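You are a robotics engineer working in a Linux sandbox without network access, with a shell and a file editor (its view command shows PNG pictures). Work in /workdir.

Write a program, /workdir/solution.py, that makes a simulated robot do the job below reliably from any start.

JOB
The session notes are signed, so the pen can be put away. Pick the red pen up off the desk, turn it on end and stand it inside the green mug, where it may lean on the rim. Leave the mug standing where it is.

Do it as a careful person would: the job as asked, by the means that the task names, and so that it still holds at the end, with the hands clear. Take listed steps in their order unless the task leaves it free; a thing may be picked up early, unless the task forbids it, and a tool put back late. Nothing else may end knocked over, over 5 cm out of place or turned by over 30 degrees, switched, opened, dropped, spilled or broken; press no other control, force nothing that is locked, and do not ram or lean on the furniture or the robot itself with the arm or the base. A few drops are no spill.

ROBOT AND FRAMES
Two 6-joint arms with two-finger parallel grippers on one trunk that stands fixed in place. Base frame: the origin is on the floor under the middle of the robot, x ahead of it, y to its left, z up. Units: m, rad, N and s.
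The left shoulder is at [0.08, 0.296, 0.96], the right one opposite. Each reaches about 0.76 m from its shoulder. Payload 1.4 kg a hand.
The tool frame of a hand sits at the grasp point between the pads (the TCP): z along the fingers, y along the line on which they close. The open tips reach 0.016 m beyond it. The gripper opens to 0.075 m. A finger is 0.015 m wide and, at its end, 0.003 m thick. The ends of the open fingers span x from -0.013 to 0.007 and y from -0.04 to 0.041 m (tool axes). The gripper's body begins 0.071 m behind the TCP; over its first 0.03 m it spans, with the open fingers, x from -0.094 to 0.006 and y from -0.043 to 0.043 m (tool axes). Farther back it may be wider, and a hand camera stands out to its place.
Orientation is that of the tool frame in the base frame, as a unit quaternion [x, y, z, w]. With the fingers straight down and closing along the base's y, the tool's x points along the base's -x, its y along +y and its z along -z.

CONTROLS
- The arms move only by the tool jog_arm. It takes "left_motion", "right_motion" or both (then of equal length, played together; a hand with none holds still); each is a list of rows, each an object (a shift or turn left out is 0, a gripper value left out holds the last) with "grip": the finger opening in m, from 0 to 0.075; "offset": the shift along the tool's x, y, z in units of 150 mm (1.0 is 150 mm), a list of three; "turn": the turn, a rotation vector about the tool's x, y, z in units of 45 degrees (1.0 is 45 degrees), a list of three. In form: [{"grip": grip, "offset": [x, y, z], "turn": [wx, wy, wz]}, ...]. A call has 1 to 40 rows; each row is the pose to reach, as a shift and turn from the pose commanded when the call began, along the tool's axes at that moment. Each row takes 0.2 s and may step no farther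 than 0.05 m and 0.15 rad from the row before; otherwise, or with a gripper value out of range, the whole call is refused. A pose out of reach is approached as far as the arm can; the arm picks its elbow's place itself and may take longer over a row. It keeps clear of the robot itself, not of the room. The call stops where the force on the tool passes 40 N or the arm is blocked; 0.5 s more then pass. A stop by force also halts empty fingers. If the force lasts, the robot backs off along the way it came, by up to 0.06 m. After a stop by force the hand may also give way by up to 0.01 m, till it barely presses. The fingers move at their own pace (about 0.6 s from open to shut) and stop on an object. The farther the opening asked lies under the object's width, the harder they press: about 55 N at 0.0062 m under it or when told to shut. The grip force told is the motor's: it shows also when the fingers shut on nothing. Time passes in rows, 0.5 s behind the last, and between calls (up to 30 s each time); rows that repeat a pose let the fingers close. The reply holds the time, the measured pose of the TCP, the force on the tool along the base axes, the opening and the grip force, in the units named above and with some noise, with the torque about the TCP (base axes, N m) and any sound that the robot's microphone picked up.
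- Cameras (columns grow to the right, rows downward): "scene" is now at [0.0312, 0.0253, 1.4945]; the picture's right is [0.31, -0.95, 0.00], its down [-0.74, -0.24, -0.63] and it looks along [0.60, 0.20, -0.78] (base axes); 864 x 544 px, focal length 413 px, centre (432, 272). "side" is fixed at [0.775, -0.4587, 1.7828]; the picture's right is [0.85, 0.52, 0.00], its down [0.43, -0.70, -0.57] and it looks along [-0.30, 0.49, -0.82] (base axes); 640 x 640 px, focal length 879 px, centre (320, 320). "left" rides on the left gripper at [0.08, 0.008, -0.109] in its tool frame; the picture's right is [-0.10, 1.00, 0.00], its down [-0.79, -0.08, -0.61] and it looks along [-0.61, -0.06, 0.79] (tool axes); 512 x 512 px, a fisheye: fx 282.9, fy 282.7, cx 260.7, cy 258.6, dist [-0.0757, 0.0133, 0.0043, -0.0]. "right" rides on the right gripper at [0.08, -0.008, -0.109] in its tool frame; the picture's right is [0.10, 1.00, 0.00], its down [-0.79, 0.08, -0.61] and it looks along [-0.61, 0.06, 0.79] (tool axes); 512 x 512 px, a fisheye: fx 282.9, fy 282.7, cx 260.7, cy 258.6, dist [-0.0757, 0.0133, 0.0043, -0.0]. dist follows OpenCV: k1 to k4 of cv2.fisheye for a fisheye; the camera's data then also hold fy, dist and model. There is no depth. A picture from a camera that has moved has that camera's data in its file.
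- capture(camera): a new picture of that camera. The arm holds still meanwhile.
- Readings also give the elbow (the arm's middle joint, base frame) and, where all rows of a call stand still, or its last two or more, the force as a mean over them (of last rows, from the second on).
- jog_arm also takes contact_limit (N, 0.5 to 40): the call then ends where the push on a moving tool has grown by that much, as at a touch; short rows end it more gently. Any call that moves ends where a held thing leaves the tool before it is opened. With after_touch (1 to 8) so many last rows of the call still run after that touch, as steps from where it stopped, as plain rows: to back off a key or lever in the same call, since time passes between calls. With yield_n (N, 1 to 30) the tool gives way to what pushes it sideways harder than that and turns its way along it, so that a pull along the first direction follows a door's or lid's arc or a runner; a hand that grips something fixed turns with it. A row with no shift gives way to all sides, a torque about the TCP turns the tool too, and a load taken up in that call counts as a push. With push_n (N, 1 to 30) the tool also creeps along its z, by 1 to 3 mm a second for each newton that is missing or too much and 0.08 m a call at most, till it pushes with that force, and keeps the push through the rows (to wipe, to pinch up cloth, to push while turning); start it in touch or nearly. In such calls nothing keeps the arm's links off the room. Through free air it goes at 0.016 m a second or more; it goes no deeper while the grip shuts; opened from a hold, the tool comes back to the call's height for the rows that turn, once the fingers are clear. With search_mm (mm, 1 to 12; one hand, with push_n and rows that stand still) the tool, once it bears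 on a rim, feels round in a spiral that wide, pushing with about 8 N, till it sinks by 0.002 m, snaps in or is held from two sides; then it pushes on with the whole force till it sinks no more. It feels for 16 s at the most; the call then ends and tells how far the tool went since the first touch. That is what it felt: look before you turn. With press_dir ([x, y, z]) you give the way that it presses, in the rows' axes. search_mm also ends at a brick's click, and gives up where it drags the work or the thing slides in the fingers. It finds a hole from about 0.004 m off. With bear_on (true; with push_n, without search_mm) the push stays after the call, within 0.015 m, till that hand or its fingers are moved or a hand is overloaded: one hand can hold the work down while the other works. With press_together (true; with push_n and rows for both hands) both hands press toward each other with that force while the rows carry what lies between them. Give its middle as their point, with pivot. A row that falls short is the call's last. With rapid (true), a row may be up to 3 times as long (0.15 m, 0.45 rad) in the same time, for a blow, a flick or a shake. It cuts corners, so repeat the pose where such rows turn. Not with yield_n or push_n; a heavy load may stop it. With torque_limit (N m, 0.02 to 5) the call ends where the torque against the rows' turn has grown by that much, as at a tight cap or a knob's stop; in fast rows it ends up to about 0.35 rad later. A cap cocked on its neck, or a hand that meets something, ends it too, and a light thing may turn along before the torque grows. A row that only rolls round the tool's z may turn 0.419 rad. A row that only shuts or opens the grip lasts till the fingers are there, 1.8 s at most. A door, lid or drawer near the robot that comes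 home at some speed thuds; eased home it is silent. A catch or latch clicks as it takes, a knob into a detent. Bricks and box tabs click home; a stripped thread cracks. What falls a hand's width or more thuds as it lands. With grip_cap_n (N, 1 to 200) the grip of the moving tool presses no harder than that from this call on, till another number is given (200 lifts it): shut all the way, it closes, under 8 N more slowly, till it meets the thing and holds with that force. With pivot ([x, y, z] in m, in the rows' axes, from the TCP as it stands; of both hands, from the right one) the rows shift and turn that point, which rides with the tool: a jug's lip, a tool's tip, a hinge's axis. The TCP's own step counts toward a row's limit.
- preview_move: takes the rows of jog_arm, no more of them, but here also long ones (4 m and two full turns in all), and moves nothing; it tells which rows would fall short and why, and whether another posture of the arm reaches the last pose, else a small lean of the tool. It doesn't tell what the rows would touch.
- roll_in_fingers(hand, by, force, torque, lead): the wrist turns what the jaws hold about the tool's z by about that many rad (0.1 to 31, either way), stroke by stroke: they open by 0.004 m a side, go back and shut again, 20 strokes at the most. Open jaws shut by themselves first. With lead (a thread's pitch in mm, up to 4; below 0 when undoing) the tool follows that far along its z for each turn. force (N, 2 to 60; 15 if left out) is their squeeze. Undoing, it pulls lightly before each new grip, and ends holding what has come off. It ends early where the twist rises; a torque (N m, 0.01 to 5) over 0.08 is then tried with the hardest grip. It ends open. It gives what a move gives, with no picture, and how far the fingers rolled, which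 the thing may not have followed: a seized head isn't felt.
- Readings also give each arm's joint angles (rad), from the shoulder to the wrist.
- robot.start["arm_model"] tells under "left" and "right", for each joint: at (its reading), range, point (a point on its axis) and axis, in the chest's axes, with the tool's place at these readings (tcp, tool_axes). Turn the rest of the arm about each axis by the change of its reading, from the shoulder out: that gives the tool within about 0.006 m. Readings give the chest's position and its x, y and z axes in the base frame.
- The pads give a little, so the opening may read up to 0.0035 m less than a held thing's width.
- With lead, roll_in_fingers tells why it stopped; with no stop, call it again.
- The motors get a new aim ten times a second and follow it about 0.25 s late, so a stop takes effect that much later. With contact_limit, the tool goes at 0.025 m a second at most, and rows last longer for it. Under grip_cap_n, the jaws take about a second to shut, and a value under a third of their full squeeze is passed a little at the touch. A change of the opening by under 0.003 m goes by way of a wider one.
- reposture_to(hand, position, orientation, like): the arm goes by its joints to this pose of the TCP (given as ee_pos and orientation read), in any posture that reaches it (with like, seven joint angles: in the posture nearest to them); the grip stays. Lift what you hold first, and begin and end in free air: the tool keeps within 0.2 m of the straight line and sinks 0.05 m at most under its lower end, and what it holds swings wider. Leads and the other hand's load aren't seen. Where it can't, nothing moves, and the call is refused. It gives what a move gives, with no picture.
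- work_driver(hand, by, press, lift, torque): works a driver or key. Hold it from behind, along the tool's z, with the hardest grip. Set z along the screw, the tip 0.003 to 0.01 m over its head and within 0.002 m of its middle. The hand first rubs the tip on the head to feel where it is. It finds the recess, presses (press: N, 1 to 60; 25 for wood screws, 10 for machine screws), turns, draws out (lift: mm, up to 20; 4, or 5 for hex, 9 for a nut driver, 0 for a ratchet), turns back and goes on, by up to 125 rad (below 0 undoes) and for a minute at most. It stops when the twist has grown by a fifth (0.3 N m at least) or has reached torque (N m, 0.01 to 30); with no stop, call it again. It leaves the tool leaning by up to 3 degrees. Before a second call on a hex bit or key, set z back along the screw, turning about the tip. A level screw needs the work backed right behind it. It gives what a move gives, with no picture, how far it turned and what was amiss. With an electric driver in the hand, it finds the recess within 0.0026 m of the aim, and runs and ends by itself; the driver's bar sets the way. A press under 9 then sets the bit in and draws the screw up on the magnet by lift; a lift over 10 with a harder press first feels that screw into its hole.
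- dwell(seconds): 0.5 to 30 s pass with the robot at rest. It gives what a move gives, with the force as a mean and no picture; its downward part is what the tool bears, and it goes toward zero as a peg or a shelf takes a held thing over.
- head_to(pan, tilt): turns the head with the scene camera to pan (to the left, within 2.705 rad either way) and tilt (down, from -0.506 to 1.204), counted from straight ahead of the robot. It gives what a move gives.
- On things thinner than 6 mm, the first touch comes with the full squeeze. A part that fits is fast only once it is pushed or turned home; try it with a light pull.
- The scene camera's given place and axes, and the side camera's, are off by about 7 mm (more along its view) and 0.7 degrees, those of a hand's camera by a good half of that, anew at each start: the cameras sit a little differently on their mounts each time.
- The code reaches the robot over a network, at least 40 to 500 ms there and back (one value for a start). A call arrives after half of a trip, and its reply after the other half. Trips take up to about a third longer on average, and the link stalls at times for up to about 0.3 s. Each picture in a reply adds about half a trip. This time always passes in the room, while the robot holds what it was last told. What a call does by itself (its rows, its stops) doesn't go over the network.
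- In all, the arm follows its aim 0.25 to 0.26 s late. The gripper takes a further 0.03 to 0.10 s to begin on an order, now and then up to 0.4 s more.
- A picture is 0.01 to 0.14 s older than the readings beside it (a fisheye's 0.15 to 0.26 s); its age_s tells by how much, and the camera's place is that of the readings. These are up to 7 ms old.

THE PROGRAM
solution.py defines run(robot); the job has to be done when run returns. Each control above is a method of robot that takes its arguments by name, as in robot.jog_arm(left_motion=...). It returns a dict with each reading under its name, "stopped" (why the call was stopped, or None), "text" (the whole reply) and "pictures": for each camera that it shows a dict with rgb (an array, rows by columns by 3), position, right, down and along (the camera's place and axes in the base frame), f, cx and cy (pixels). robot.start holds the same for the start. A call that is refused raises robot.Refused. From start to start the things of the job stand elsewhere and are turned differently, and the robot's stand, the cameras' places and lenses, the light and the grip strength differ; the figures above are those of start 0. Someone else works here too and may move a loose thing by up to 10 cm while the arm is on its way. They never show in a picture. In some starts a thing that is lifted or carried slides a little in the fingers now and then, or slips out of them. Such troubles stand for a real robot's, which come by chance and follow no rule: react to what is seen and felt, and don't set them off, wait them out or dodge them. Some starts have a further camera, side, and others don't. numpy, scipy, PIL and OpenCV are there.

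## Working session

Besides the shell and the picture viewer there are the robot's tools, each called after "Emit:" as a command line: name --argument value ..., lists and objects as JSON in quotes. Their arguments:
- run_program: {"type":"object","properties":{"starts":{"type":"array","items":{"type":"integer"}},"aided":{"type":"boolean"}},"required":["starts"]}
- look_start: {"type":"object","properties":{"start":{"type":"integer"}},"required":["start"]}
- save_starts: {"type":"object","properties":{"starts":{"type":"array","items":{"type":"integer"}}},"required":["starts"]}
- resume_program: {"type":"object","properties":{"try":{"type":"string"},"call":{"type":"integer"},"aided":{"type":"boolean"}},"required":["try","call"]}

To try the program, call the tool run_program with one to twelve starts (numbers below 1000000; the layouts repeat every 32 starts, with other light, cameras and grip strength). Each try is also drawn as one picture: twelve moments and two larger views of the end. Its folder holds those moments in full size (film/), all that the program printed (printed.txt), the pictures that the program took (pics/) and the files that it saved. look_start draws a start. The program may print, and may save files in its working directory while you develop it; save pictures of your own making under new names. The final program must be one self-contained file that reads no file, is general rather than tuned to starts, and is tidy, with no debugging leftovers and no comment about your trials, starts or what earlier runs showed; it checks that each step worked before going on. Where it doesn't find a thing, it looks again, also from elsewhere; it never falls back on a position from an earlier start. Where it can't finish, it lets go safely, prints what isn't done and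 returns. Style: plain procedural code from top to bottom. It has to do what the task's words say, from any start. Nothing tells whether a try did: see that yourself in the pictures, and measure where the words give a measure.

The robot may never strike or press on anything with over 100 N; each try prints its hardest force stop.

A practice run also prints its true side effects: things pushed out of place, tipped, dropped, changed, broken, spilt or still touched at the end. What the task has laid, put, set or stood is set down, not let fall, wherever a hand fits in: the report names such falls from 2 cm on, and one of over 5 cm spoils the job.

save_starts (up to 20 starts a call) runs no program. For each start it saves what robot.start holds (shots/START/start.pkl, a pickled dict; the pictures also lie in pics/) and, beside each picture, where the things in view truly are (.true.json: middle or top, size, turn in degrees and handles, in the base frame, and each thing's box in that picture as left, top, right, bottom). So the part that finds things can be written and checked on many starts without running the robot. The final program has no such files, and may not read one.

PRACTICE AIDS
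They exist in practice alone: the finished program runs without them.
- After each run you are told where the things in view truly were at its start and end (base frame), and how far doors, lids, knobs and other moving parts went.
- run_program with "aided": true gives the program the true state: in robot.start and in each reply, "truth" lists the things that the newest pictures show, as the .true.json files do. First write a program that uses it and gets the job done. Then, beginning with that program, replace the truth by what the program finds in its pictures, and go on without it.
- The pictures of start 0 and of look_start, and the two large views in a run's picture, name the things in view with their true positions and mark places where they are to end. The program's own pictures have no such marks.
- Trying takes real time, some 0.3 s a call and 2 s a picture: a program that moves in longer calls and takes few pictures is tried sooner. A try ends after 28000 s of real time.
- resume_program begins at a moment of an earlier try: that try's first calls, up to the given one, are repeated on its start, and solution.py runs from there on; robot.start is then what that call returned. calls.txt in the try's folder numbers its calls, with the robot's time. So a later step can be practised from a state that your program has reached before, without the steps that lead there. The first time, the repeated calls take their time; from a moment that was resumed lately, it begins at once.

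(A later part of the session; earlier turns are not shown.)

Emit:
run_program --starts '[128,129,130,131,132,133,134,135,136,137,138,139]' --aided false

```text
start 128: the program ran to its end; ended at 87 s after 59 calls; force stops 0; side effects: none; picture: runs/016_start128/film.png
truly, at the start (base frame, m): pen middle [0.56, 0.171, 0.765], turned 109.0 degrees; mug top [0.66, 0.094, 0.767], turned -92.0 degrees; sticky notes middle [0.45, 0.41, 0.765], turned -78.0 degrees; headphone plug middle [0.652, 0.41, 0.767], turned -90.0 degrees; mug middle [0.66, 0.076, 0.807], turned -92.0 degrees; headphone lead middle [0.535, 0.592, 0.765]
truly, at the end (base frame, m): pen middle [0.652, 0.096, 0.826], turned 169.0 degrees; mug top [0.66, 0.094, 0.767], turned -92.0 degrees; sticky notes middle [0.45, 0.41, 0.765], turned -78.0 degrees; headphone lead middle [0.535, 0.592, 0.765]; headphone plug middle [0.652, 0.41, 0.767], turned -90.0 degrees
truly, parts that move: control key slides from 0 (shut) to 1 (open) mm: -0 at the start, -0 to -0 on the way, -0 at the end; fn key slides from 0 (shut) to 1 (open) mm: -0 at the start, -0 to -0 on the way, -0 at the end; shift key slides from 0 (shut) to 1 (open) mm: -0 at the start, -0 to -0 on the way, -0 at the end; caps key slides from 0 (shut) to 1 (open) mm: -0 at the start, -0 to -0 on the way, -0 at the end; alt key slides from 0 (shut) to 1 (open) mm: -0 at the start, -0 to -0 on the way, -0 at the end; tab key slides from 0 (shut) to 1 (open) mm: -0 at the start, -0 to -0 on the way, -0 at the end; remote talk gain knob turns from 0 (shut) to 270 (open) degrees: 135 at the start, 135 to 135 on the way, 135 at the end; pitch bend wheel turns from 0 (shut) to 35 (open) degrees: -0 at the start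, -0 to -0 on the way, -0 at the end
The pen stands in the mug.

start 129: the program ran to its end; ended at 77 s after 55 calls; force stops 0; side effects: none; picture: runs/016_start129/film.png
truly, at the start (base frame, m): pen middle [0.494, -0.125, 0.765], turned -93.0 degrees; mug top [0.61, -0.258, 0.767], turned -105.0 degrees; mug middle [0.605, -0.275, 0.807], turned -105.0 degrees; sticky notes middle [0.5, 0.31, 0.765], turned -78.0 degrees
truly, at the end (base frame, m): pen middle [0.592, -0.254, 0.831], turned 168.0 degrees; sticky notes middle [0.5, 0.31, 0.765], turned -78.0 degrees; headphone lead middle [0.585, 0.492, 0.765]; mug middle [0.605, -0.275, 0.807], turned -105.0 degrees
truly, parts that move: alt key slides from 0 (shut) to 1 (open) mm: -0 at the start, -0 to -0 on the way, -0 at the end; fn key slides from 0 (shut) to 1 (open) mm: -0 at the start, -0 to -0 on the way, -0 at the end; space bar slides from 0 (shut) to 1 (open) mm: -0 at the start, -0 to -0 on the way, -0 at the end; control key slides from 0 (shut) to 1 (open) mm: -0 at the start, -0 to -0 on the way, -0 at the end; letter c key slides from 0 (shut) to 1 (open) mm: -0 at the start, -0 to -0 on the way, -0 at the end; letter x key slides from 0 (shut) to 1 (open) mm: -0 at the start, -0 to -0 on the way, -0 at the end; letter v key slides from 0 (shut) to 1 (open) mm: -0 at the start, -0 to -0 on the way, -0 at the end; letter b key slides from 0 (shut) to 1 (open) mm: -0 at the start, -0 to -0 on the way, -0 at the end
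The pen stands in the mug.

start 130: the program ran to its end; ended at 91 s after 60 calls; force stops 0; side effects: none; picture: runs/016_start130/film.png
truly, at the start (base frame, m): pen middle [0.488, 0.025, 0.765], turned -100.0 degrees; mug top [0.616, -0.12, 0.767], turned 5.0 degrees; sticky notes middle [0.4, 0.31, 0.765], turned -78.0 degrees; mug middle [0.634, -0.119, 0.807], turned 5.0 degrees; headphone plug middle [0.602, 0.31, 0.767], turned -90.0 degrees; alt key middle [0.733, -0.149, 0.767], slid to -0.0 (shut 0.0, open 0.001); space bar middle [0.734, -0.224, 0.767], slid to -0.0 (shut 0.0, open 0.001); fn key middle [0.733, -0.126, 0.767], slid to -0.0 (shut 0.0, open 0.001); control key middle [0.733, -0.101, 0.767], slid to -0.0 (shut 0.0, open 0.001); letter c key middle [0.752, -0.173, 0.767], slid to -0.0 (shut 0.0, open 0.001); letter v key middle [0.752, -0.192, 0.767], slid to -0.0 (shut 0.0, open 0.001); letter x key middle [0.752, -0.155, 0.767], slid to -0.0 (shut 0.0, open 0.001); second alt key middle [0.736, -0.299, 0.767], slid to -0.0 (shut 0.0, open 0.001); letter b key middle [0.752, -0.21, 0.767], slid to -0.0 (shut 0.0, open 0.001); letter z key middle [0.751, -0.137, 0.767], slid to -0.0 (shut 0.0, open 0.001); letter n key middle [0.753, -0.228, 0.767], slid to -0.0 (shut 0.0, open 0.001)
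truly, at the end (base frame, m): pen middle [0.609, -0.117, 0.825], turned -19.0 degrees; mug top [0.616, -0.12, 0.767], turned 5.0 degrees; sticky notes middle [0.4, 0.31, 0.765], turned -78.0 degrees; headphone lead middle [0.485, 0.492, 0.765]; headphone plug middle [0.602, 0.31, 0.767], turned -90.0 degrees; wired headphones middle [0.717, 0.51, 0.794], turned -90.0 degrees
truly, parts that move: alt key slides from 0 (shut) to 1 (open) mm: -0 at the start, -0 to -0 on the way, -0 at the end; space bar slides from 0 (shut) to 1 (open) mm: -0 at the start, -0 to -0 on the way, -0 at the end; fn key slides from 0 (shut) to 1 (open) mm: -0 at the start, -0 to -0 on the way, -0 at the end; control key slides from 0 (shut) to 1 (open) mm: -0 at the start, -0 to -0 on the way, -0 at the end; letter c key slides from 0 (shut) to 1 (open) mm: -0 at the start, -0 to -0 on the way, -0 at the end; letter v key slides from 0 (shut) to 1 (open) mm: -0 at the start, -0 to -0 on the way, -0 at the end; letter x key slides from 0 (shut) to 1 (open) mm: -0 at the start, -0 to -0 on the way, -0 at the end; second alt key slides from 0 (shut) to 1 (open) mm: -0 at the start, -0 to -0 on the way, -0 at the end
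The pen stands in the mug.

start 131: the program ran to its end; ended at 83 s after 63 calls; force stops 0; side effects: none; picture: runs/016_start131/film.png
truly, at the start (base frame, m): pen middle [0.492, 0.099, 0.765], turned -86.0 degrees; mug top [0.617, -0.022, 0.767], turned 25.0 degrees; sticky notes middle [0.4, 0.41, 0.765], turned -78.0 degrees; headphone lead middle [0.485, 0.592, 0.765]; mug middle [0.633, -0.014, 0.807], turned 25.0 degrees; headphone plug middle [0.601, 0.41, 0.767], turned -90.0 degrees; wired headphones middle [0.717, 0.61, 0.794], turned -90.0 degrees
truly, at the end (base frame, m): pen middle [0.611, -0.028, 0.825], turned 35.0 degrees; mug top [0.617, -0.022, 0.767], turned 25.0 degrees; sticky notes middle [0.4, 0.41, 0.765], turned -78.0 degrees; headphone lead middle [0.485, 0.592, 0.765]; headphone plug middle [0.601, 0.41, 0.767], turned -90.0 degrees
truly, parts that move: control key slides from 0 (shut) to 1 (open) mm: -0 at the start, -0 to -0 on the way, -0 at the end; fn key slides from 0 (shut) to 1 (open) mm: -0 at the start, -0 to -0 on the way, -0 at the end; shift key slides from 0 (shut) to 1 (open) mm: -0 at the start, -0 to -0 on the way, -0 at the end; alt key slides from 0 (shut) to 1 (open) mm: -0 at the start, -0 to -0 on the way, -0 at the end; caps key slides from 0 (shut) to 1 (open) mm: -0 at the start, -0 to -0 on the way, -0 at the end; letter z key slides from 0 (shut) to 1 (open) mm: -0 at the start, -0 to -0 on the way, -0 at the end; letter a key slides from 0 (shut) to 1 (open) mm: -0 at the start, -0 to -0 on the way, -0 at the end; tab key slides from 0 (shut) to 1 (open) mm: -0 at the start, -0 to -0 on the way, -0 at the end
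The pen stands in the mug.

start 132: the program ran to its end; ended at 91 s after 62 calls; force stops 0; side effects: none; picture: runs/016_start132/film.png
truly, at the start (base frame, m): pen middle [0.399, -0.041, 0.765], turned -51.0 degrees; mug middle [0.595, -0.199, 0.807], turned 4.0 degrees; sticky notes middle [0.4, 0.31, 0.765], turned -78.0 degrees; headphone plug middle [0.602, 0.31, 0.767], turned -90.0 degrees
truly, at the end (base frame, m): pen middle [0.571, -0.195, 0.825], turned -46.0 degrees; mug top [0.577, -0.2, 0.767], turned 4.0 degrees; sticky notes middle [0.4, 0.31, 0.765], turned -78.0 degrees; headphone lead middle [0.485, 0.492, 0.765]; headphone plug middle [0.602, 0.31, 0.767], turned -90.0 degrees; mug middle [0.595, -0.199, 0.807], turned 4.0 degrees; wired headphones middle [0.717, 0.51, 0.794], turned -90.0 degrees
truly, parts that move: control key slides from 0 (shut) to 1 (open) mm: -0 at the start, -0 to -0 on the way, -0 at the end; fn key slides from 0 (shut) to 1 (open) mm: -0 at the start, -0 to -0 on the way, -0 at the end; shift key slides from 0 (shut) to 1 (open) mm: -0 at the start, -0 to -0 on the way, -0 at the end; caps key slides from 0 (shut) to 1 (open) mm: -0 at the start, -0 to -0 on the way, -0 at the end; tab key slides from 0 (shut) to 1 (open) mm: -0 at the start, -0 to -0 on the way, -0 at the end; space bar slides from 0 (shut) to 1 (open) mm: -0 at the start, -0 to -0 on the way, -0 at the end; alt key slides from 0 (shut) to 1 (open) mm: -0 at the start, -0 to -0 on the way, -0 at the end; escape key slides from 0 (shut) to 1 (open) mm: -0 at the start, -0 to -0 on the way, -0 at the end
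The pen stands in the mug.

start 133: the program ran to its end; ended at 120 s after 92 calls; force stops 0; side effects: none; picture: runs/016_start133/film.png
truly, at the start (base frame, m): pen middle [0.5, 0.176, 0.765], turned 3.0 degrees; mug top [0.619, -0.168, 0.767], turned 72.0 degrees; sticky notes middle [0.4, 0.36, 0.765], turned -78.0 degrees; mug middle [0.624, -0.151, 0.807], turned 72.0 degrees; headphone lead middle [0.485, 0.542, 0.765]; space bar middle [0.734, -0.174, 0.767], slid to -0.0 (shut 0.0, open 0.001); headphone plug middle [0.602, 0.36, 0.767], turned -90.0 degrees; alt key middle [0.733, -0.099, 0.767], slid to -0.0 (shut 0.0, open 0.001); fn key middle [0.733, -0.076, 0.767], slid to -0.0 (shut 0.0, open 0.001); second alt key middle [0.736, -0.249, 0.767], slid to -0.0 (shut 0.0, open 0.001); menu key middle [0.736, -0.272, 0.767], slid to -0.0 (shut 0.0, open 0.001); control key middle [0.733, -0.051, 0.767], slid to -0.0 (shut 0.0, open 0.001); letter v key middle [0.752, -0.142, 0.767], slid to -0.0 (shut 0.0, open 0.001); letter c key middle [0.752, -0.123, 0.767], slid to -0.0 (shut 0.0, open 0.001); letter x key middle [0.752, -0.105, 0.767], slid to -0.0 (shut 0.0, open 0.001); letter z key middle [0.751, -0.087, 0.767], slid to -0.0 (shut 0.0, open 0.001)
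truly, at the end (base frame, m): pen middle [0.613, -0.164, 0.826], turned -51.0 degrees; mug top [0.619, -0.168, 0.767], turned 72.0 degrees; sticky notes middle [0.4, 0.36, 0.765], turned -78.0 degrees; headphone lead middle [0.485, 0.542, 0.765]; headphone plug middle [0.602, 0.36, 0.767], turned -90.0 degrees
truly, parts that move: space bar slides from 0 (shut) to 1 (open) mm: -0 at the start, -0 to -0 on the way, -0 at the end; alt key slides from 0 (shut) to 1 (open) mm: -0 at the start, -0 to -0 on the way, -0 at the end; fn key slides from 0 (shut) to 1 (open) mm: -0 at the start, -0 to -0 on the way, -0 at the end; second alt key slides from 0 (shut) to 1 (open) mm: -0 at the start, -0 to -0 on the way, -0 at the end; menu key slides from 0 (shut) to 1 (open) mm: -0 at the start, -0 to -0 on the way, -0 at the end; control key slides from 0 (shut) to 1 (open) mm: -0 at the start, -0 to -0 on the way, -0 at the end; letter v key slides from 0 (shut) to 1 (open) mm: -0 at the start, -0 to -0 on the way, -0 at the end; letter c key slides from 0 (shut) to 1 (open) mm: -0 at the start, -0 to -0 on the way, -0 at the end
The pen stands in the mug.

start 134: the program ran to its end; ended at 106 s after 70 calls; force stops 0; side effects: none; picture: runs/016_start134/film.png
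truly, at the start (base frame, m): pen middle [0.574, 0.105, 0.765], turned -66.0 degrees; mug middle [0.465, -0.096, 0.807], turned -169.0 degrees; sticky notes middle [0.45, 0.36, 0.765], turned -78.0 degrees
truly, at the end (base frame, m): pen middle [0.48, -0.082, 0.825], turned -116.0 degrees; mug top [0.483, -0.093, 0.767], turned -169.0 degrees; sticky notes middle [0.45, 0.36, 0.765], turned -78.0 degrees; headphone lead middle [0.535, 0.542, 0.765]; headphone plug middle [0.652, 0.36, 0.767], turned -90.0 degrees; mug middle [0.465, -0.096, 0.807], turned -169.0 degrees
truly, parts that move: control key slides from 0 (shut) to 1 (open) mm: -0 at the start, -0 to -0 on the way, -0 at the end; shift key slides from 0 (shut) to 1 (open) mm: -0 at the start, -0 to -0 on the way, -0 at the end; caps key slides from 0 (shut) to 1 (open) mm: -0 at the start, -0 to -0 on the way, -0 at the end; tab key slides from 0 (shut) to 1 (open) mm: -0 at the start, -0 to -0 on the way, -0 at the end; remote talk gain knob turns from 0 (shut) to 270 (open) degrees: 135 at the start, 135 to 135 on the way, 135 at the end; pitch bend wheel turns from 0 (shut) to 35 (open) degrees: -0 at the start, -0 to -0 on the way, -0 at the end; modulation wheel turns from -35 (shut) to 35 (open) degrees: -35 at the start, -35 to -35 on the way, -35 at the end; escape key slides from 0 (shut) to 1 (open) mm: -0 at the start, -0 to -0 on the way, -0 at the end
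The pen stands in the mug.

start 135: the program ran to its end; ended at 152 s after 116 calls; force stops 0; side effects: none; picture: runs/016_start135/film.png
truly, at the start (base frame, m): pen middle [0.539, 0.172, 0.765], turned 21.0 degrees; mug top [0.643, -0.112, 0.767], turned 125.0 degrees; sticky notes middle [0.5, 0.36, 0.765], turned -78.0 degrees; headphone lead middle [0.585, 0.542, 0.765]; mug middle [0.633, -0.097, 0.807], turned 125.0 degrees
truly, at the end (base frame, m): pen middle [0.635, -0.109, 0.825], turned -36.0 degrees; mug top [0.643, -0.112, 0.767], turned 125.0 degrees; sticky notes middle [0.5, 0.36, 0.765], turned -78.0 degrees; headphone lead middle [0.585, 0.542, 0.765]
truly, parts that move: control key slides from 0 (shut) to 1 (open) mm: -0 at the start, -0 to -0 on the way, -0 at the end; fn key slides from 0 (shut) to 1 (open) mm: -0 at the start, -0 to -0 on the way, -0 at the end; shift key slides from 0 (shut) to 1 (open) mm: -0 at the start, -0 to -0 on the way, -0 at the end; alt key slides from 0 (shut) to 1 (open) mm: -0 at the start, -0 to -0 on the way, -0 at the end; caps key slides from 0 (shut) to 1 (open) mm: -0 at the start, -0 to -0 on the way, -0 at the end; tab key slides from 0 (shut) to 1 (open) mm: -0 at the start, -0 to -0 on the way, -0 at the end; letter x key slides from 0 (shut) to 1 (open) mm: -0 at the start, -0 to -0 on the way, -0 at the end; letter z key slides from 0 (shut) to 1 (open) mm: -0 at the start, -0 to -0 on the way, -0 at the end
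The pen stands in the mug.

start 136: the program ran to its end; ended at 124 s after 103 calls; force stops 0; side effects: none; picture: runs/016_start136/film.png
truly, at the start (base frame, m): pen middle [0.515, 0.119, 0.765], turned -17.0 degrees; mug top [0.524, -0.134, 0.767], turned -128.0 degrees; mug middle [0.513, -0.148, 0.807], turned -128.0 degrees; sticky notes middle [0.45, 0.31, 0.765], turned -78.0 degrees; headphone lead middle [0.535, 0.492, 0.765]
truly, at the end (base frame, m): pen middle [0.519, -0.155, 0.834], turned 84.0 degrees; mug top [0.524, -0.134, 0.767], turned -128.0 degrees; sticky notes middle [0.45, 0.31, 0.765], turned -78.0 degrees; headphone lead middle [0.535, 0.492, 0.765]; mug middle [0.513, -0.148, 0.807], turned -128.0 degrees; headphone plug middle [0.652, 0.31, 0.767], turned -90.0 degrees
truly, parts that move: control key slides from 0 (shut) to 1 (open) mm: -0 at the start, -0 to -0 on the way, -0 at the end; fn key slides from 0 (shut) to 1 (open) mm: -0 at the start, -0 to -0 on the way, -0 at the end; shift key slides from 0 (shut) to 1 (open) mm: -0 at the start, -0 to -0 on the way, -0 at the end; caps key slides from 0 (shut) to 1 (open) mm: -0 at the start, -0 to -0 on the way, -0 at the end; alt key slides from 0 (shut) to 1 (open) mm: -0 at the start, -0 to -0 on the way, -0 at the end; tab key slides from 0 (shut) to 1 (open) mm: -0 at the start, -0 to -0 on the way, -0 at the end; remote talk gain knob turns from 0 (shut) to 270 (open) degrees: 135 at the start, 135 to 135 on the way, 135 at the end; escape key slides from 0 (shut) to 1 (open) mm: -0 at the start, -0 to -0 on the way, -0 at the end
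The pen stands in the mug.

start 137: the program ran to its end; ended at 67 s after 51 calls; force stops 0; side effects: none; picture: runs/016_start137/film.png
truly, at the start (base frame, m): pen middle [0.425, 0.158, 0.765], turned 93.0 degrees; mug middle [0.606, -0.14, 0.807], turned 173.0 degrees; sticky notes middle [0.4, 0.41, 0.765], turned -78.0 degrees; headphone plug middle [0.602, 0.41, 0.767], turned -90.0 degrees; second alt key middle [0.736, -0.199, 0.767], slid to -0.0 (shut 0.0, open 0.001); space bar middle [0.734, -0.124, 0.767], slid to -0.0 (shut 0.0, open 0.001); menu key middle [0.736, -0.222, 0.767], slid to -0.0 (shut 0.0, open 0.001); second control key middle [0.736, -0.247, 0.767], slid to -0.0 (shut 0.0, open 0.001); left arrow key middle [0.737, -0.274, 0.767], slid to -0.0 (shut 0.0, open 0.001); comma key middle [0.753, -0.164, 0.767], slid to -0.0 (shut 0.0, open 0.001); full-stop key middle [0.753, -0.183, 0.767], slid to -0.0 (shut 0.0, open 0.001); letter m key middle [0.753, -0.146, 0.767], slid to -0.0 (shut 0.0, open 0.001); slash key middle [0.754, -0.201, 0.767], slid to -0.0 (shut 0.0, open 0.001); alt key middle [0.733, -0.049, 0.767], slid to -0.0 (shut 0.0, open 0.001); letter n key middle [0.753, -0.128, 0.767], slid to -0.0 (shut 0.0, open 0.001)
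truly, at the end (base frame, m): pen middle [0.613, -0.14, 0.826], turned 132.0 degrees; mug top [0.624, -0.142, 0.767], turned 173.0 degrees; sticky notes middle [0.4, 0.41, 0.765], turned -78.0 degrees; headphone lead middle [0.485, 0.592, 0.765]; headphone plug middle [0.602, 0.41, 0.767], turned -90.0 degrees
truly, parts that move: second alt key slides from 0 (shut) to 1 (open) mm: -0 at the start, -0 to -0 on the way, -0 at the end; space bar slides from 0 (shut) to 1 (open) mm: -0 at the start, -0 to -0 on the way, -0 at the end; menu key slides from 0 (shut) to 1 (open) mm: -0 at the start, -0 to -0 on the way, -0 at the end; second control key slides from 0 (shut) to 1 (open) mm: -0 at the start, -0 to -0 on the way, -0 at the end; left arrow key slides from 0 (shut) to 1 (open) mm: -0 at the start, -0 to -0 on the way, -0 at the end; comma key slides from 0 (shut) to 1 (open) mm: -0 at the start, -0 to -0 on the way, -0 at the end; full-stop key slides from 0 (shut) to 1 (open) mm: -0 at the start, -0 to -0 on the way, -0 at the end; letter m key slides from 0 (shut) to 1 (open) mm: -0 at the start, -0 to -0 on the way, -0 at the end
The pen stands in the mug.

start 138: the program ran to its end; ended at 84 s after 55 calls; force stops 0; side effects: none; picture: runs/016_start138/film.png
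truly, at the start (base frame, m): pen middle [0.416, 0.128, 0.765], turned 39.0 degrees; mug top [0.617, 0.078, 0.767], turned -103.0 degrees; sticky notes middle [0.4, 0.41, 0.765], turned -78.0 degrees; mug middle [0.613, 0.061, 0.807], turned -103.0 degrees; headphone plug middle [0.601, 0.41, 0.767], turned -90.0 degrees
truly, at the end (base frame, m): pen middle [0.611, 0.083, 0.826], turned -62.0 degrees; mug top [0.617, 0.078, 0.767], turned -102.0 degrees; sticky notes middle [0.4, 0.41, 0.765], turned -78.0 degrees; headphone lead middle [0.485, 0.592, 0.765]; headphone plug middle [0.601, 0.41, 0.767], turned -90.0 degrees
truly, parts that move: control key slides from 0 (shut) to 1 (open) mm: -0 at the start, -0 to -0 on the way, -0 at the end; fn key slides from 0 (shut) to 1 (open) mm: -0 at the start, -0 to -0 on the way, -0 at the end; alt key slides from 0 (shut) to 1 (open) mm: -0 at the start, -0 to -0 on the way, -0 at the end; shift key slides from 0 (shut) to 1 (open) mm: -0 at the start, -0 to -0 on the way, -0 at the end; letter z key slides from 0 (shut) to 1 (open) mm: -0 at the start, -0 to -0 on the way, -0 at the end; caps key slides from 0 (shut) to 1 (open) mm: -0 at the start, -0 to -0 on the way, -0 at the end; letter x key slides from 0 (shut) to 1 (open) mm: -0 at the start, -0 to -0 on the way, -0 at the end; letter a key slides from 0 (shut) to 1 (open) mm: -0 at the start, -0 to -0 on the way, -0 at the end
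The pen stands in the mug.

start 139: the program ran to its end; ended at 74 s after 61 calls; force stops 0; side effects: none; picture: runs/016_start139/film.png
truly, at the start (base frame, m): pen middle [0.484, -0.034, 0.765], turned 72.0 degrees; mug middle [0.574, -0.193, 0.807], turned -155.0 degrees; sticky notes middle [0.45, 0.36, 0.765], turned -78.0 degrees
truly, at the end (base frame, m): pen middle [0.584, -0.177, 0.825], turned 113.0 degrees; mug top [0.59, -0.185, 0.767], turned -155.0 degrees; sticky notes middle [0.45, 0.36, 0.765], turned -78.0 degrees; headphone lead middle [0.535, 0.542, 0.765]; headphone plug middle [0.652, 0.36, 0.767], turned -90.0 degrees; mug middle [0.574, -0.193, 0.807], turned -155.0 degrees
truly, parts that move: control key slides from 0 (shut) to 1 (open) mm: -0 at the start, -0 to -0 on the way, -0 at the end; alt key slides from 0 (shut) to 1 (open) mm: -0 at the start, -0 to -0 on the way, -0 at the end; shift key slides from 0 (shut) to 1 (open) mm: -0 at the start, -0 to -0 on the way, -0 at the end; caps key slides from 0 (shut) to 1 (open) mm: -0 at the start, -0 to -0 on the way, -0 at the end; tab key slides from 0 (shut) to 1 (open) mm: -0 at the start, -0 to -0 on the way, -0 at the end; space bar slides from 0 (shut) to 1 (open) mm: -0 at the start, -0 to -0 on the way, -0 at the end; escape key slides from 0 (shut) to 1 (open) mm: -0 at the start, -0 to -0 on the way, -0 at the end; second alt key slides from 0 (shut) to 1 (open) mm: -0 at the start, -0 to -0 on the way, -0 at the end
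The pen stands in the mug.
```

```bash
cd /workdir && cp solution.py final_v1.py && cat > ends.py <<'E'
import sys,glob,cv2,numpy as np
ims=[]
for d in sorted(sum([glob.glob(a) for a in sys.argv[1:]],[])):
    f=sorted(glob.glob(d+'/pics/*scene.png'))[-1];im=cv2.imread(f)
    b,g,r=[im[...,k].astype(float) for k in range(3)]
    m=((g-np.maximum(r,b))/(g+12)>0.25);m[:150]=0;m[:,:300]=0;m[:,700:]=0;m[340:]=0
    n,l,st,c=cv2.connectedComponentsWithStats(m.astype(np.uint8));x,y=c[1+st[1:,4].argmax()].astype(int)
    im=cv2.resize(im[y-50:y+30,x-40:x+40],(240,240),interpolation=cv2.INTER_CUBIC);cv2.putText(im,d.split('start')[1],(3,16),0,0.55,(0,255,255),1);ims.append(im)
while len(ims)%6: ims.append(ims[0]*0)
cv2.imwrite('pics/a.png',np.vstack([np.hstack(ims[i:i+6]) for i in range(0,len(ims),6)]))
E
ls runs/016_start128/pics | tail -3; python ends.py 'runs/016*'
```

```text
053_left.png
072_scene.json
072_scene.png
```

View /workdir/pics/a.png

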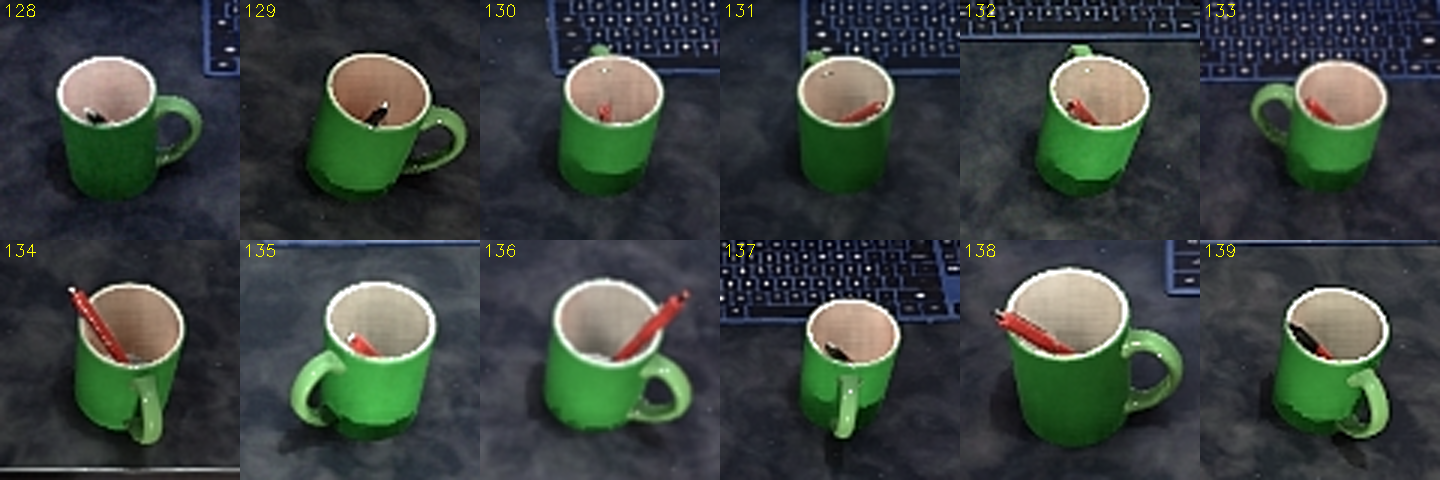

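Emit:
run_program --starts '[140,141,142,143,144,145,146,147,148,149]' --aided false

```text
start 140: the program ran to its end; ended at 66 s after 52 calls; force stops 0; side effects: none; picture: runs/017_start140/film.png
truly, at the start (base frame, m): pen middle [0.543, 0.191, 0.765], turned 41.0 degrees; mug top [0.478, -0.074, 0.767], turned 139.0 degrees; mug middle [0.464, -0.062, 0.807], turned 139.0 degrees; sticky notes middle [0.45, 0.36, 0.765], turned -78.0 degrees; headphone plug middle [0.651, 0.36, 0.767], turned -90.0 degrees; headphone lead middle [0.535, 0.542, 0.765]
truly, at the end (base frame, m): pen middle [0.472, -0.069, 0.826], turned -44.0 degrees; mug top [0.478, -0.074, 0.767], turned 139.0 degrees; sticky notes middle [0.45, 0.36, 0.765], turned -78.0 degrees; headphone lead middle [0.535, 0.542, 0.765]; headphone plug middle [0.651, 0.36, 0.767], turned -90.0 degrees
truly, parts that move: control key slides from 0 (shut) to 1 (open) mm: -0 at the start, -0 to -0 on the way, -0 at the end; fn key slides from 0 (shut) to 1 (open) mm: -0 at the start, -0 to -0 on the way, -0 at the end; shift key slides from 0 (shut) to 1 (open) mm: -0 at the start, -0 to -0 on the way, -0 at the end; caps key slides from 0 (shut) to 1 (open) mm: -0 at the start, -0 to -0 on the way, -0 at the end; alt key slides from 0 (shut) to 1 (open) mm: -0 at the start, -0 to -0 on the way, -0 at the end; letter z key slides from 0 (shut) to 1 (open) mm: -0 at the start, -0 to -0 on the way, -0 at the end; tab key slides from 0 (shut) to 1 (open) mm: -0 at the start, -0 to -0 on the way, -0 at the end; letter a key slides from 0 (shut) to 1 (open) mm: -0 at the start, -0 to -0 on the way, -0 at the end
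The pen stands in the mug.

start 141: the program ran to its end; ended at 113 s after 93 calls; force stops 0; side effects: none; picture: runs/017_start141/film.png
truly, at the start (base frame, m): pen middle [0.512, 0.156, 0.765], turned -130.0 degrees; mug top [0.652, -0.214, 0.767], turned -44.0 degrees; sticky notes middle [0.45, 0.36, 0.765], turned -78.0 degrees; mug middle [0.665, -0.227, 0.807], turned -44.0 degrees; headphone lead middle [0.535, 0.542, 0.765]; headphone plug middle [0.652, 0.36, 0.767], turned -90.0 degrees
truly, at the end (base frame, m): pen middle [0.641, -0.228, 0.832], turned -143.0 degrees; mug top [0.652, -0.214, 0.767], turned -44.0 degrees; sticky notes middle [0.45, 0.36, 0.765], turned -78.0 degrees; headphone lead middle [0.535, 0.542, 0.765]; headphone plug middle [0.652, 0.36, 0.767], turned -90.0 degrees
truly, parts that move: control key slides from 0 (shut) to 1 (open) mm: -0 at the start, -0 to -0 on the way, -0 at the end; fn key slides from 0 (shut) to 1 (open) mm: -0 at the start, -0 to -0 on the way, -0 at the end; shift key slides from 0 (shut) to 1 (open) mm: -0 at the start, -0 to -0 on the way, -0 at the end; caps key slides from 0 (shut) to 1 (open) mm: -0 at the start, -0 to -0 on the way, -0 at the end; alt key slides from 0 (shut) to 1 (open) mm: -0 at the start, -0 to -0 on the way, -0 at the end; letter z key slides from 0 (shut) to 1 (open) mm: -0 at the start, -0 to -0 on the way, -0 at the end; tab key slides from 0 (shut) to 1 (open) mm: -0 at the start, -0 to -0 on the way, -0 at the end; letter a key slides from 0 (shut) to 1 (open) mm: -0 at the start, -0 to -0 on the way, -0 at the end
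The pen stands in the mug.

start 142: the program ran to its end; ended at 66 s after 53 calls; force stops 0; side effects: none; picture: runs/017_start142/film.png
truly, at the start (base frame, m): pen middle [0.493, 0.093, 0.765], turned -119.0 degrees; mug top [0.58, -0.135, 0.767], turned -86.0 degrees; sticky notes middle [0.4, 0.36, 0.765], turned -78.0 degrees; mug middle [0.581, -0.153, 0.807], turned -86.0 degrees; headphone lead middle [0.485, 0.542, 0.765]; headphone plug middle [0.602, 0.36, 0.767], turned -90.0 degrees; space bar middle [0.734, -0.174, 0.767], slid to -0.0 (shut 0.0, open 0.001); second alt key middle [0.736, -0.249, 0.767], slid to -0.0 (shut 0.0, open 0.001); alt key middle [0.733, -0.099, 0.767], slid to -0.0 (shut 0.0, open 0.001); menu key middle [0.736, -0.272, 0.767], slid to -0.0 (shut 0.0, open 0.001)
truly, at the end (base frame, m): pen middle [0.559, -0.135, 0.833], turned 154.0 degrees; mug top [0.58, -0.135, 0.767], turned -86.0 degrees; sticky notes middle [0.4, 0.36, 0.765], turned -78.0 degrees; headphone lead middle [0.485, 0.542, 0.765]; headphone plug middle [0.602, 0.36, 0.767], turned -90.0 degrees
truly, parts that move: space bar slides from 0 (shut) to 1 (open) mm: -0 at the start, -0 to -0 on the way, -0 at the end; second alt key slides from 0 (shut) to 1 (open) mm: -0 at the start, -0 to -0 on the way, -0 at the end; alt key slides from 0 (shut) to 1 (open) mm: -0 at the start, -0 to -0 on the way, -0 at the end; menu key slides from 0 (shut) to 1 (open) mm: -0 at the start, -0 to -0 on the way, -0 at the end; control key slides from 0 (shut) to 1 (open) mm: -0 at the start, -0 to -0 on the way, -0 at the end; fn key slides from 0 (shut) to 1 (open) mm: -0 at the start, -0 to -0 on the way, -0 at the end; shift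 key slides from 0 (shut) to 1 (open) mm: -0 at the start, -0 to -0 on the way, -0 at the end; letter z key slides from 0 (shut) to 1 (open) mm: -0 at the start, -0 to -0 on the way, -0 at the end
The pen stands in the mug.

start 143: the program ran to its end; ended at 85 s after 70 calls; force stops 0; side effects: none; picture: runs/017_start143/film.png
truly, at the start (base frame, m): pen middle [0.474, 0.021, 0.765], turned 74.0 degrees; mug top [0.61, 0.012, 0.767], turned -96.0 degrees; mug middle [0.608, -0.006, 0.807], turned -96.0 degrees; sticky notes middle [0.4, 0.41, 0.765], turned -78.0 degrees
truly, at the end (base frame, m): pen middle [0.6, 0.012, 0.825], turned -169.0 degrees; mug top [0.61, 0.012, 0.767], turned -96.0 degrees; sticky notes middle [0.4, 0.41, 0.765], turned -78.0 degrees; headphone lead middle [0.485, 0.592, 0.765]; headphone plug middle [0.601, 0.41, 0.767], turned -90.0 degrees
truly, parts that move: fn key slides from 0 (shut) to 1 (open) mm: -0 at the start, -0 to -0 on the way, -0 at the end; alt key slides from 0 (shut) to 1 (open) mm: -0 at the start, -0 to -0 on the way, -0 at the end; shift key slides from 0 (shut) to 1 (open) mm: -0 at the start, -0 to -0 on the way, -0 at the end; caps key slides from 0 (shut) to 1 (open) mm: -0 at the start, -0 to -0 on the way, -0 at the end; letter c key slides from 0 (shut) to 1 (open) mm: -0 at the start, -0 to -0 on the way, -0 at the end; tab key slides from 0 (shut) to 1 (open) mm: -0 at the start, -0 to -0 on the way, -0 at the end; space bar slides from 0 (shut) to 1 (open) mm: -0 at the start, -0 to -0 on the way, -0 at the end; three key slides from 0 (shut) to 1 (open) mm: -0 at the start, -0 to -0 on the way, -0 at the end
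The pen stands in the mug.

start 144: the program ran to its end; ended at 156 s after 106 calls; force stops 0; side effects: none; picture: runs/017_start144/film.png
truly, at the start (base frame, m): pen middle [0.5, 0.165, 0.765], turned 155.0 degrees; mug top [0.55, -0.004, 0.767], turned -31.0 degrees; sticky notes middle [0.4, 0.36, 0.765], turned -78.0 degrees; mug middle [0.565, -0.013, 0.807], turned -31.0 degrees; headphone plug middle [0.602, 0.36, 0.767], turned -90.0 degrees; headphone lead middle [0.485, 0.542, 0.765]
truly, at the end (base frame, m): pen middle [0.541, 0.001, 0.826], turned 151.0 degrees; mug top [0.55, -0.004, 0.767], turned -31.0 degrees; sticky notes middle [0.4, 0.36, 0.765], turned -78.0 degrees; headphone lead middle [0.485, 0.542, 0.765]; headphone plug middle [0.602, 0.36, 0.767], turned -90.0 degrees
truly, parts that move: control key slides from 0 (shut) to 1 (open) mm: -0 at the start, -0 to -0 on the way, -0 at the end; fn key slides from 0 (shut) to 1 (open) mm: -0 at the start, -0 to -0 on the way, -0 at the end; shift key slides from 0 (shut) to 1 (open) mm: -0 at the start, -0 to -0 on the way, -0 at the end; caps key slides from 0 (shut) to 1 (open) mm: -0 at the start, -0 to -0 on the way, -0 at the end; alt key slides from 0 (shut) to 1 (open) mm: -0 at the start, -0 to -0 on the way, -0 at the end; letter z key slides from 0 (shut) to 1 (open) mm: -0 at the start, -0 to -0 on the way, -0 at the end; tab key slides from 0 (shut) to 1 (open) mm: -0 at the start, -0 to -0 on the way, -0 at the end; letter a key slides from 0 (shut) to 1 (open) mm: -0 at the start, -0 to -0 on the way, -0 at the end
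The pen stands in the mug.

start 145: the program ran to its end; ended at 214 s after 129 calls; force stops 0; side effects: none; picture: runs/017_start145/film.png
truly, at the start (base frame, m): pen middle [0.505, 0.034, 0.765], turned -7.0 degrees; mug top [0.659, -0.094, 0.767], turned -97.0 degrees; sticky notes middle [0.4, 0.31, 0.765], turned -78.0 degrees; mug middle [0.657, -0.112, 0.807], turned -97.0 degrees; headphone plug middle [0.602, 0.31, 0.767], turned -90.0 degrees; space bar middle [0.734, -0.224, 0.767], slid to -0.0 (shut 0.0, open 0.001); alt key middle [0.733, -0.149, 0.767], slid to -0.0 (shut 0.0, open 0.001); fn key middle [0.733, -0.126, 0.767], slid to -0.0 (shut 0.0, open 0.001)
truly, at the end (base frame, m): pen middle [0.651, -0.091, 0.825], turned -41.0 degrees; mug top [0.659, -0.094, 0.767], turned -97.0 degrees; sticky notes middle [0.4, 0.31, 0.765], turned -78.0 degrees; headphone lead middle [0.485, 0.492, 0.765]; headphone plug middle [0.602, 0.31, 0.767], turned -90.0 degrees; wired headphones middle [0.717, 0.51, 0.794], turned -90.0 degrees
truly, parts that move: space bar slides from 0 (shut) to 1 (open) mm: -0 at the start, -0 to -0 on the way, -0 at the end; alt key slides from 0 (shut) to 1 (open) mm: -0 at the start, -0 to -0 on the way, -0 at the end; fn key slides from 0 (shut) to 1 (open) mm: -0 at the start, -0 to -0 on the way, -0 at the end; control key slides from 0 (shut) to 1 (open) mm: -0 at the start, -0 to -0 on the way, -0 at the end; escape key slides from 0 (shut) to 1 (open) mm: -0 at the start, -0 to -0 on the way, -0 at the end; bass c key turns from 0 (shut) to 3 (open) degrees: -0 at the start, -0 to -0 on the way, -0 at the end; modulation wheel turns from -35 (shut) to 35 (open) degrees: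 -35 at the start, -35 to -35 on the way, -35 at the end; pitch bend wheel turns from 0 (shut) to 35 (open) degrees: -0 at the start, -0 to -0 on the way, -0 at the end
The pen stands in the mug.

start 146: the program ran to its end; ended at 192 s after 134 calls; force stops 0; side effects: none; picture: runs/017_start146/film.png
truly, at the start (base frame, m): pen middle [0.559, 0.125, 0.765], turned 11.0 degrees; mug top [0.593, -0.035, 0.767], turned 95.0 degrees; sticky notes middle [0.4, 0.36, 0.765], turned -78.0 degrees; mug middle [0.592, -0.017, 0.807], turned 95.0 degrees; headphone plug middle [0.601, 0.36, 0.767], turned -90.0 degrees
truly, at the end (base frame, m): pen middle [0.586, -0.032, 0.825], turned -32.0 degrees; mug top [0.593, -0.035, 0.767], turned 95.0 degrees; sticky notes middle [0.4, 0.36, 0.765], turned -78.0 degrees; headphone lead middle [0.485, 0.542, 0.765]; headphone plug middle [0.601, 0.36, 0.767], turned -90.0 degrees
truly, parts that move: control key slides from 0 (shut) to 1 (open) mm: -0 at the start, -0 to -0 on the way, -0 at the end; fn key slides from 0 (shut) to 1 (open) mm: -0 at the start, -0 to -0 on the way, -0 at the end; shift key slides from 0 (shut) to 1 (open) mm: -0 at the start, -0 to -0 on the way, -0 at the end; caps key slides from 0 (shut) to 1 (open) mm: -0 at the start, -0 to -0 on the way, -0 at the end; alt key slides from 0 (shut) to 1 (open) mm: -0 at the start, -0 to -0 on the way, -0 at the end; letter z key slides from 0 (shut) to 1 (open) mm: -0 at the start, -0 to -0 on the way, -0 at the end; tab key slides from 0 (shut) to 1 (open) mm: -0 at the start, -0 to -0 on the way, -0 at the end; letter a key slides from 0 (shut) to 1 (open) mm: -0 at the start, -0 to -0 on the way, -0 at the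 end
The pen stands in the mug.

start 147: the program ran to its end; ended at 68 s after 56 calls; force stops 0; side effects: none; picture: runs/017_start147/film.png
truly, at the start (base frame, m): pen middle [0.453, 0.06, 0.765], turned 129.0 degrees; mug top [0.668, 0.055, 0.767], turned 174.0 degrees; sticky notes middle [0.45, 0.36, 0.765], turned -78.0 degrees; headphone plug middle [0.652, 0.36, 0.767], turned -90.0 degrees; mug middle [0.65, 0.057, 0.807], turned 174.0 degrees; headphone lead middle [0.535, 0.542, 0.765]
truly, at the end (base frame, m): pen middle [0.663, 0.049, 0.826], turned 30.0 degrees; mug top [0.668, 0.055, 0.767], turned 174.0 degrees; sticky notes middle [0.45, 0.36, 0.765], turned -78.0 degrees; headphone lead middle [0.535, 0.542, 0.765]; headphone plug middle [0.652, 0.36, 0.767], turned -90.0 degrees
truly, parts that move: control key slides from 0 (shut) to 1 (open) mm: -0 at the start, -0 to -0 on the way, -0 at the end; alt key slides from 0 (shut) to 1 (open) mm: -0 at the start, -0 to -0 on the way, -0 at the end; shift key slides from 0 (shut) to 1 (open) mm: -0 at the start, -0 to -0 on the way, -0 at the end; caps key slides from 0 (shut) to 1 (open) mm: -0 at the start, -0 to -0 on the way, -0 at the end; space bar slides from 0 (shut) to 1 (open) mm: -0 at the start, -0 to -0 on the way, -0 at the end; tab key slides from 0 (shut) to 1 (open) mm: -0 at the start, -0 to -0 on the way, -0 at the end; escape key slides from 0 (shut) to 1 (open) mm: -0 at the start, -0 to -0 on the way, -0 at the end; second alt key slides from 0 (shut) to 1 (open) mm: -0 at the start, -0 to -0 on the way, -0 at the end
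The pen stands in the mug.

start 148: the program ran to its end; ended at 87 s after 52 calls; force stops 0; side effects: none; picture: runs/017_start148/film.png
truly, at the start (base frame, m): pen middle [0.468, 0.08, 0.765], turned 21.0 degrees; mug top [0.58, -0.22, 0.767], turned -60.0 degrees; sticky notes middle [0.45, 0.31, 0.765], turned -78.0 degrees; mug middle [0.589, -0.236, 0.807], turned -60.0 degrees; headphone lead middle [0.535, 0.492, 0.765]
truly, at the end (base frame, m): pen middle [0.577, -0.212, 0.825], turned -54.0 degrees; mug top [0.58, -0.22, 0.767], turned -60.0 degrees; sticky notes middle [0.45, 0.31, 0.765], turned -78.0 degrees; headphone lead middle [0.535, 0.492, 0.765]; mug middle [0.589, -0.236, 0.807], turned -60.0 degrees; headphone plug middle [0.652, 0.31, 0.767], turned -90.0 degrees
truly, parts that move: control key slides from 0 (shut) to 1 (open) mm: -0 at the start, -0 to -0 on the way, -0 at the end; fn key slides from 0 (shut) to 1 (open) mm: -0 at the start, -0 to -0 on the way, -0 at the end; shift key slides from 0 (shut) to 1 (open) mm: -0 at the start, -0 to -0 on the way, -0 at the end; alt key slides from 0 (shut) to 1 (open) mm: -0 at the start, -0 to -0 on the way, -0 at the end; caps key slides from 0 (shut) to 1 (open) mm: -0 at the start, -0 to -0 on the way, -0 at the end; tab key slides from 0 (shut) to 1 (open) mm: -0 at the start, -0 to -0 on the way, -0 at the end; letter c key slides from 0 (shut) to 1 (open) mm: -0 at the start, -0 to -0 on the way, -0 at the end; space bar slides from 0 (shut) to 1 (open) mm: -0 at the start, -0 to -0 on the way, -0 at the end
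The pen stands in the mug.

start 149: the program ran to its end; ended at 104 s after 75 calls; force stops 0; side effects: none; picture: runs/017_start149/film.png
truly, at the start (base frame, m): pen middle [0.491, 0.004, 0.765], turned -99.0 degrees; mug middle [0.544, -0.154, 0.807], turned 137.0 degrees; sticky notes middle [0.45, 0.36, 0.765], turned -78.0 degrees
truly, at the end (base frame, m): pen middle [0.547, -0.168, 0.826], turned -32.0 degrees; mug top [0.557, -0.166, 0.767], turned 137.0 degrees; sticky notes middle [0.45, 0.36, 0.765], turned -78.0 degrees; headphone lead middle [0.535, 0.542, 0.765]; headphone plug middle [0.652, 0.36, 0.767], turned -90.0 degrees; mug middle [0.544, -0.154, 0.807], turned 137.0 degrees
truly, parts that move: control key slides from 0 (shut) to 1 (open) mm: -0 at the start, -0 to -0 on the way, -0 at the end; fn key slides from 0 (shut) to 1 (open) mm: -0 at the start, -0 to -0 on the way, -0 at the end; shift key slides from 0 (shut) to 1 (open) mm: -0 at the start, -0 to -0 on the way, -0 at the end; alt key slides from 0 (shut) to 1 (open) mm: -0 at the start, -0 to -0 on the way, -0 at the end; caps key slides from 0 (shut) to 1 (open) mm: -0 at the start, -0 to -0 on the way, -0 at the end; tab key slides from 0 (shut) to 1 (open) mm: -0 at the start, -0 to -0 on the way, -0 at the end; space bar slides from 0 (shut) to 1 (open) mm: -0 at the start, -0 to -0 on the way, -0 at the end; escape key slides from 0 (shut) to 1 (open) mm: -0 at the start, -0 to -0 on the way, -0 at the end
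The pen stands in the mug.
```

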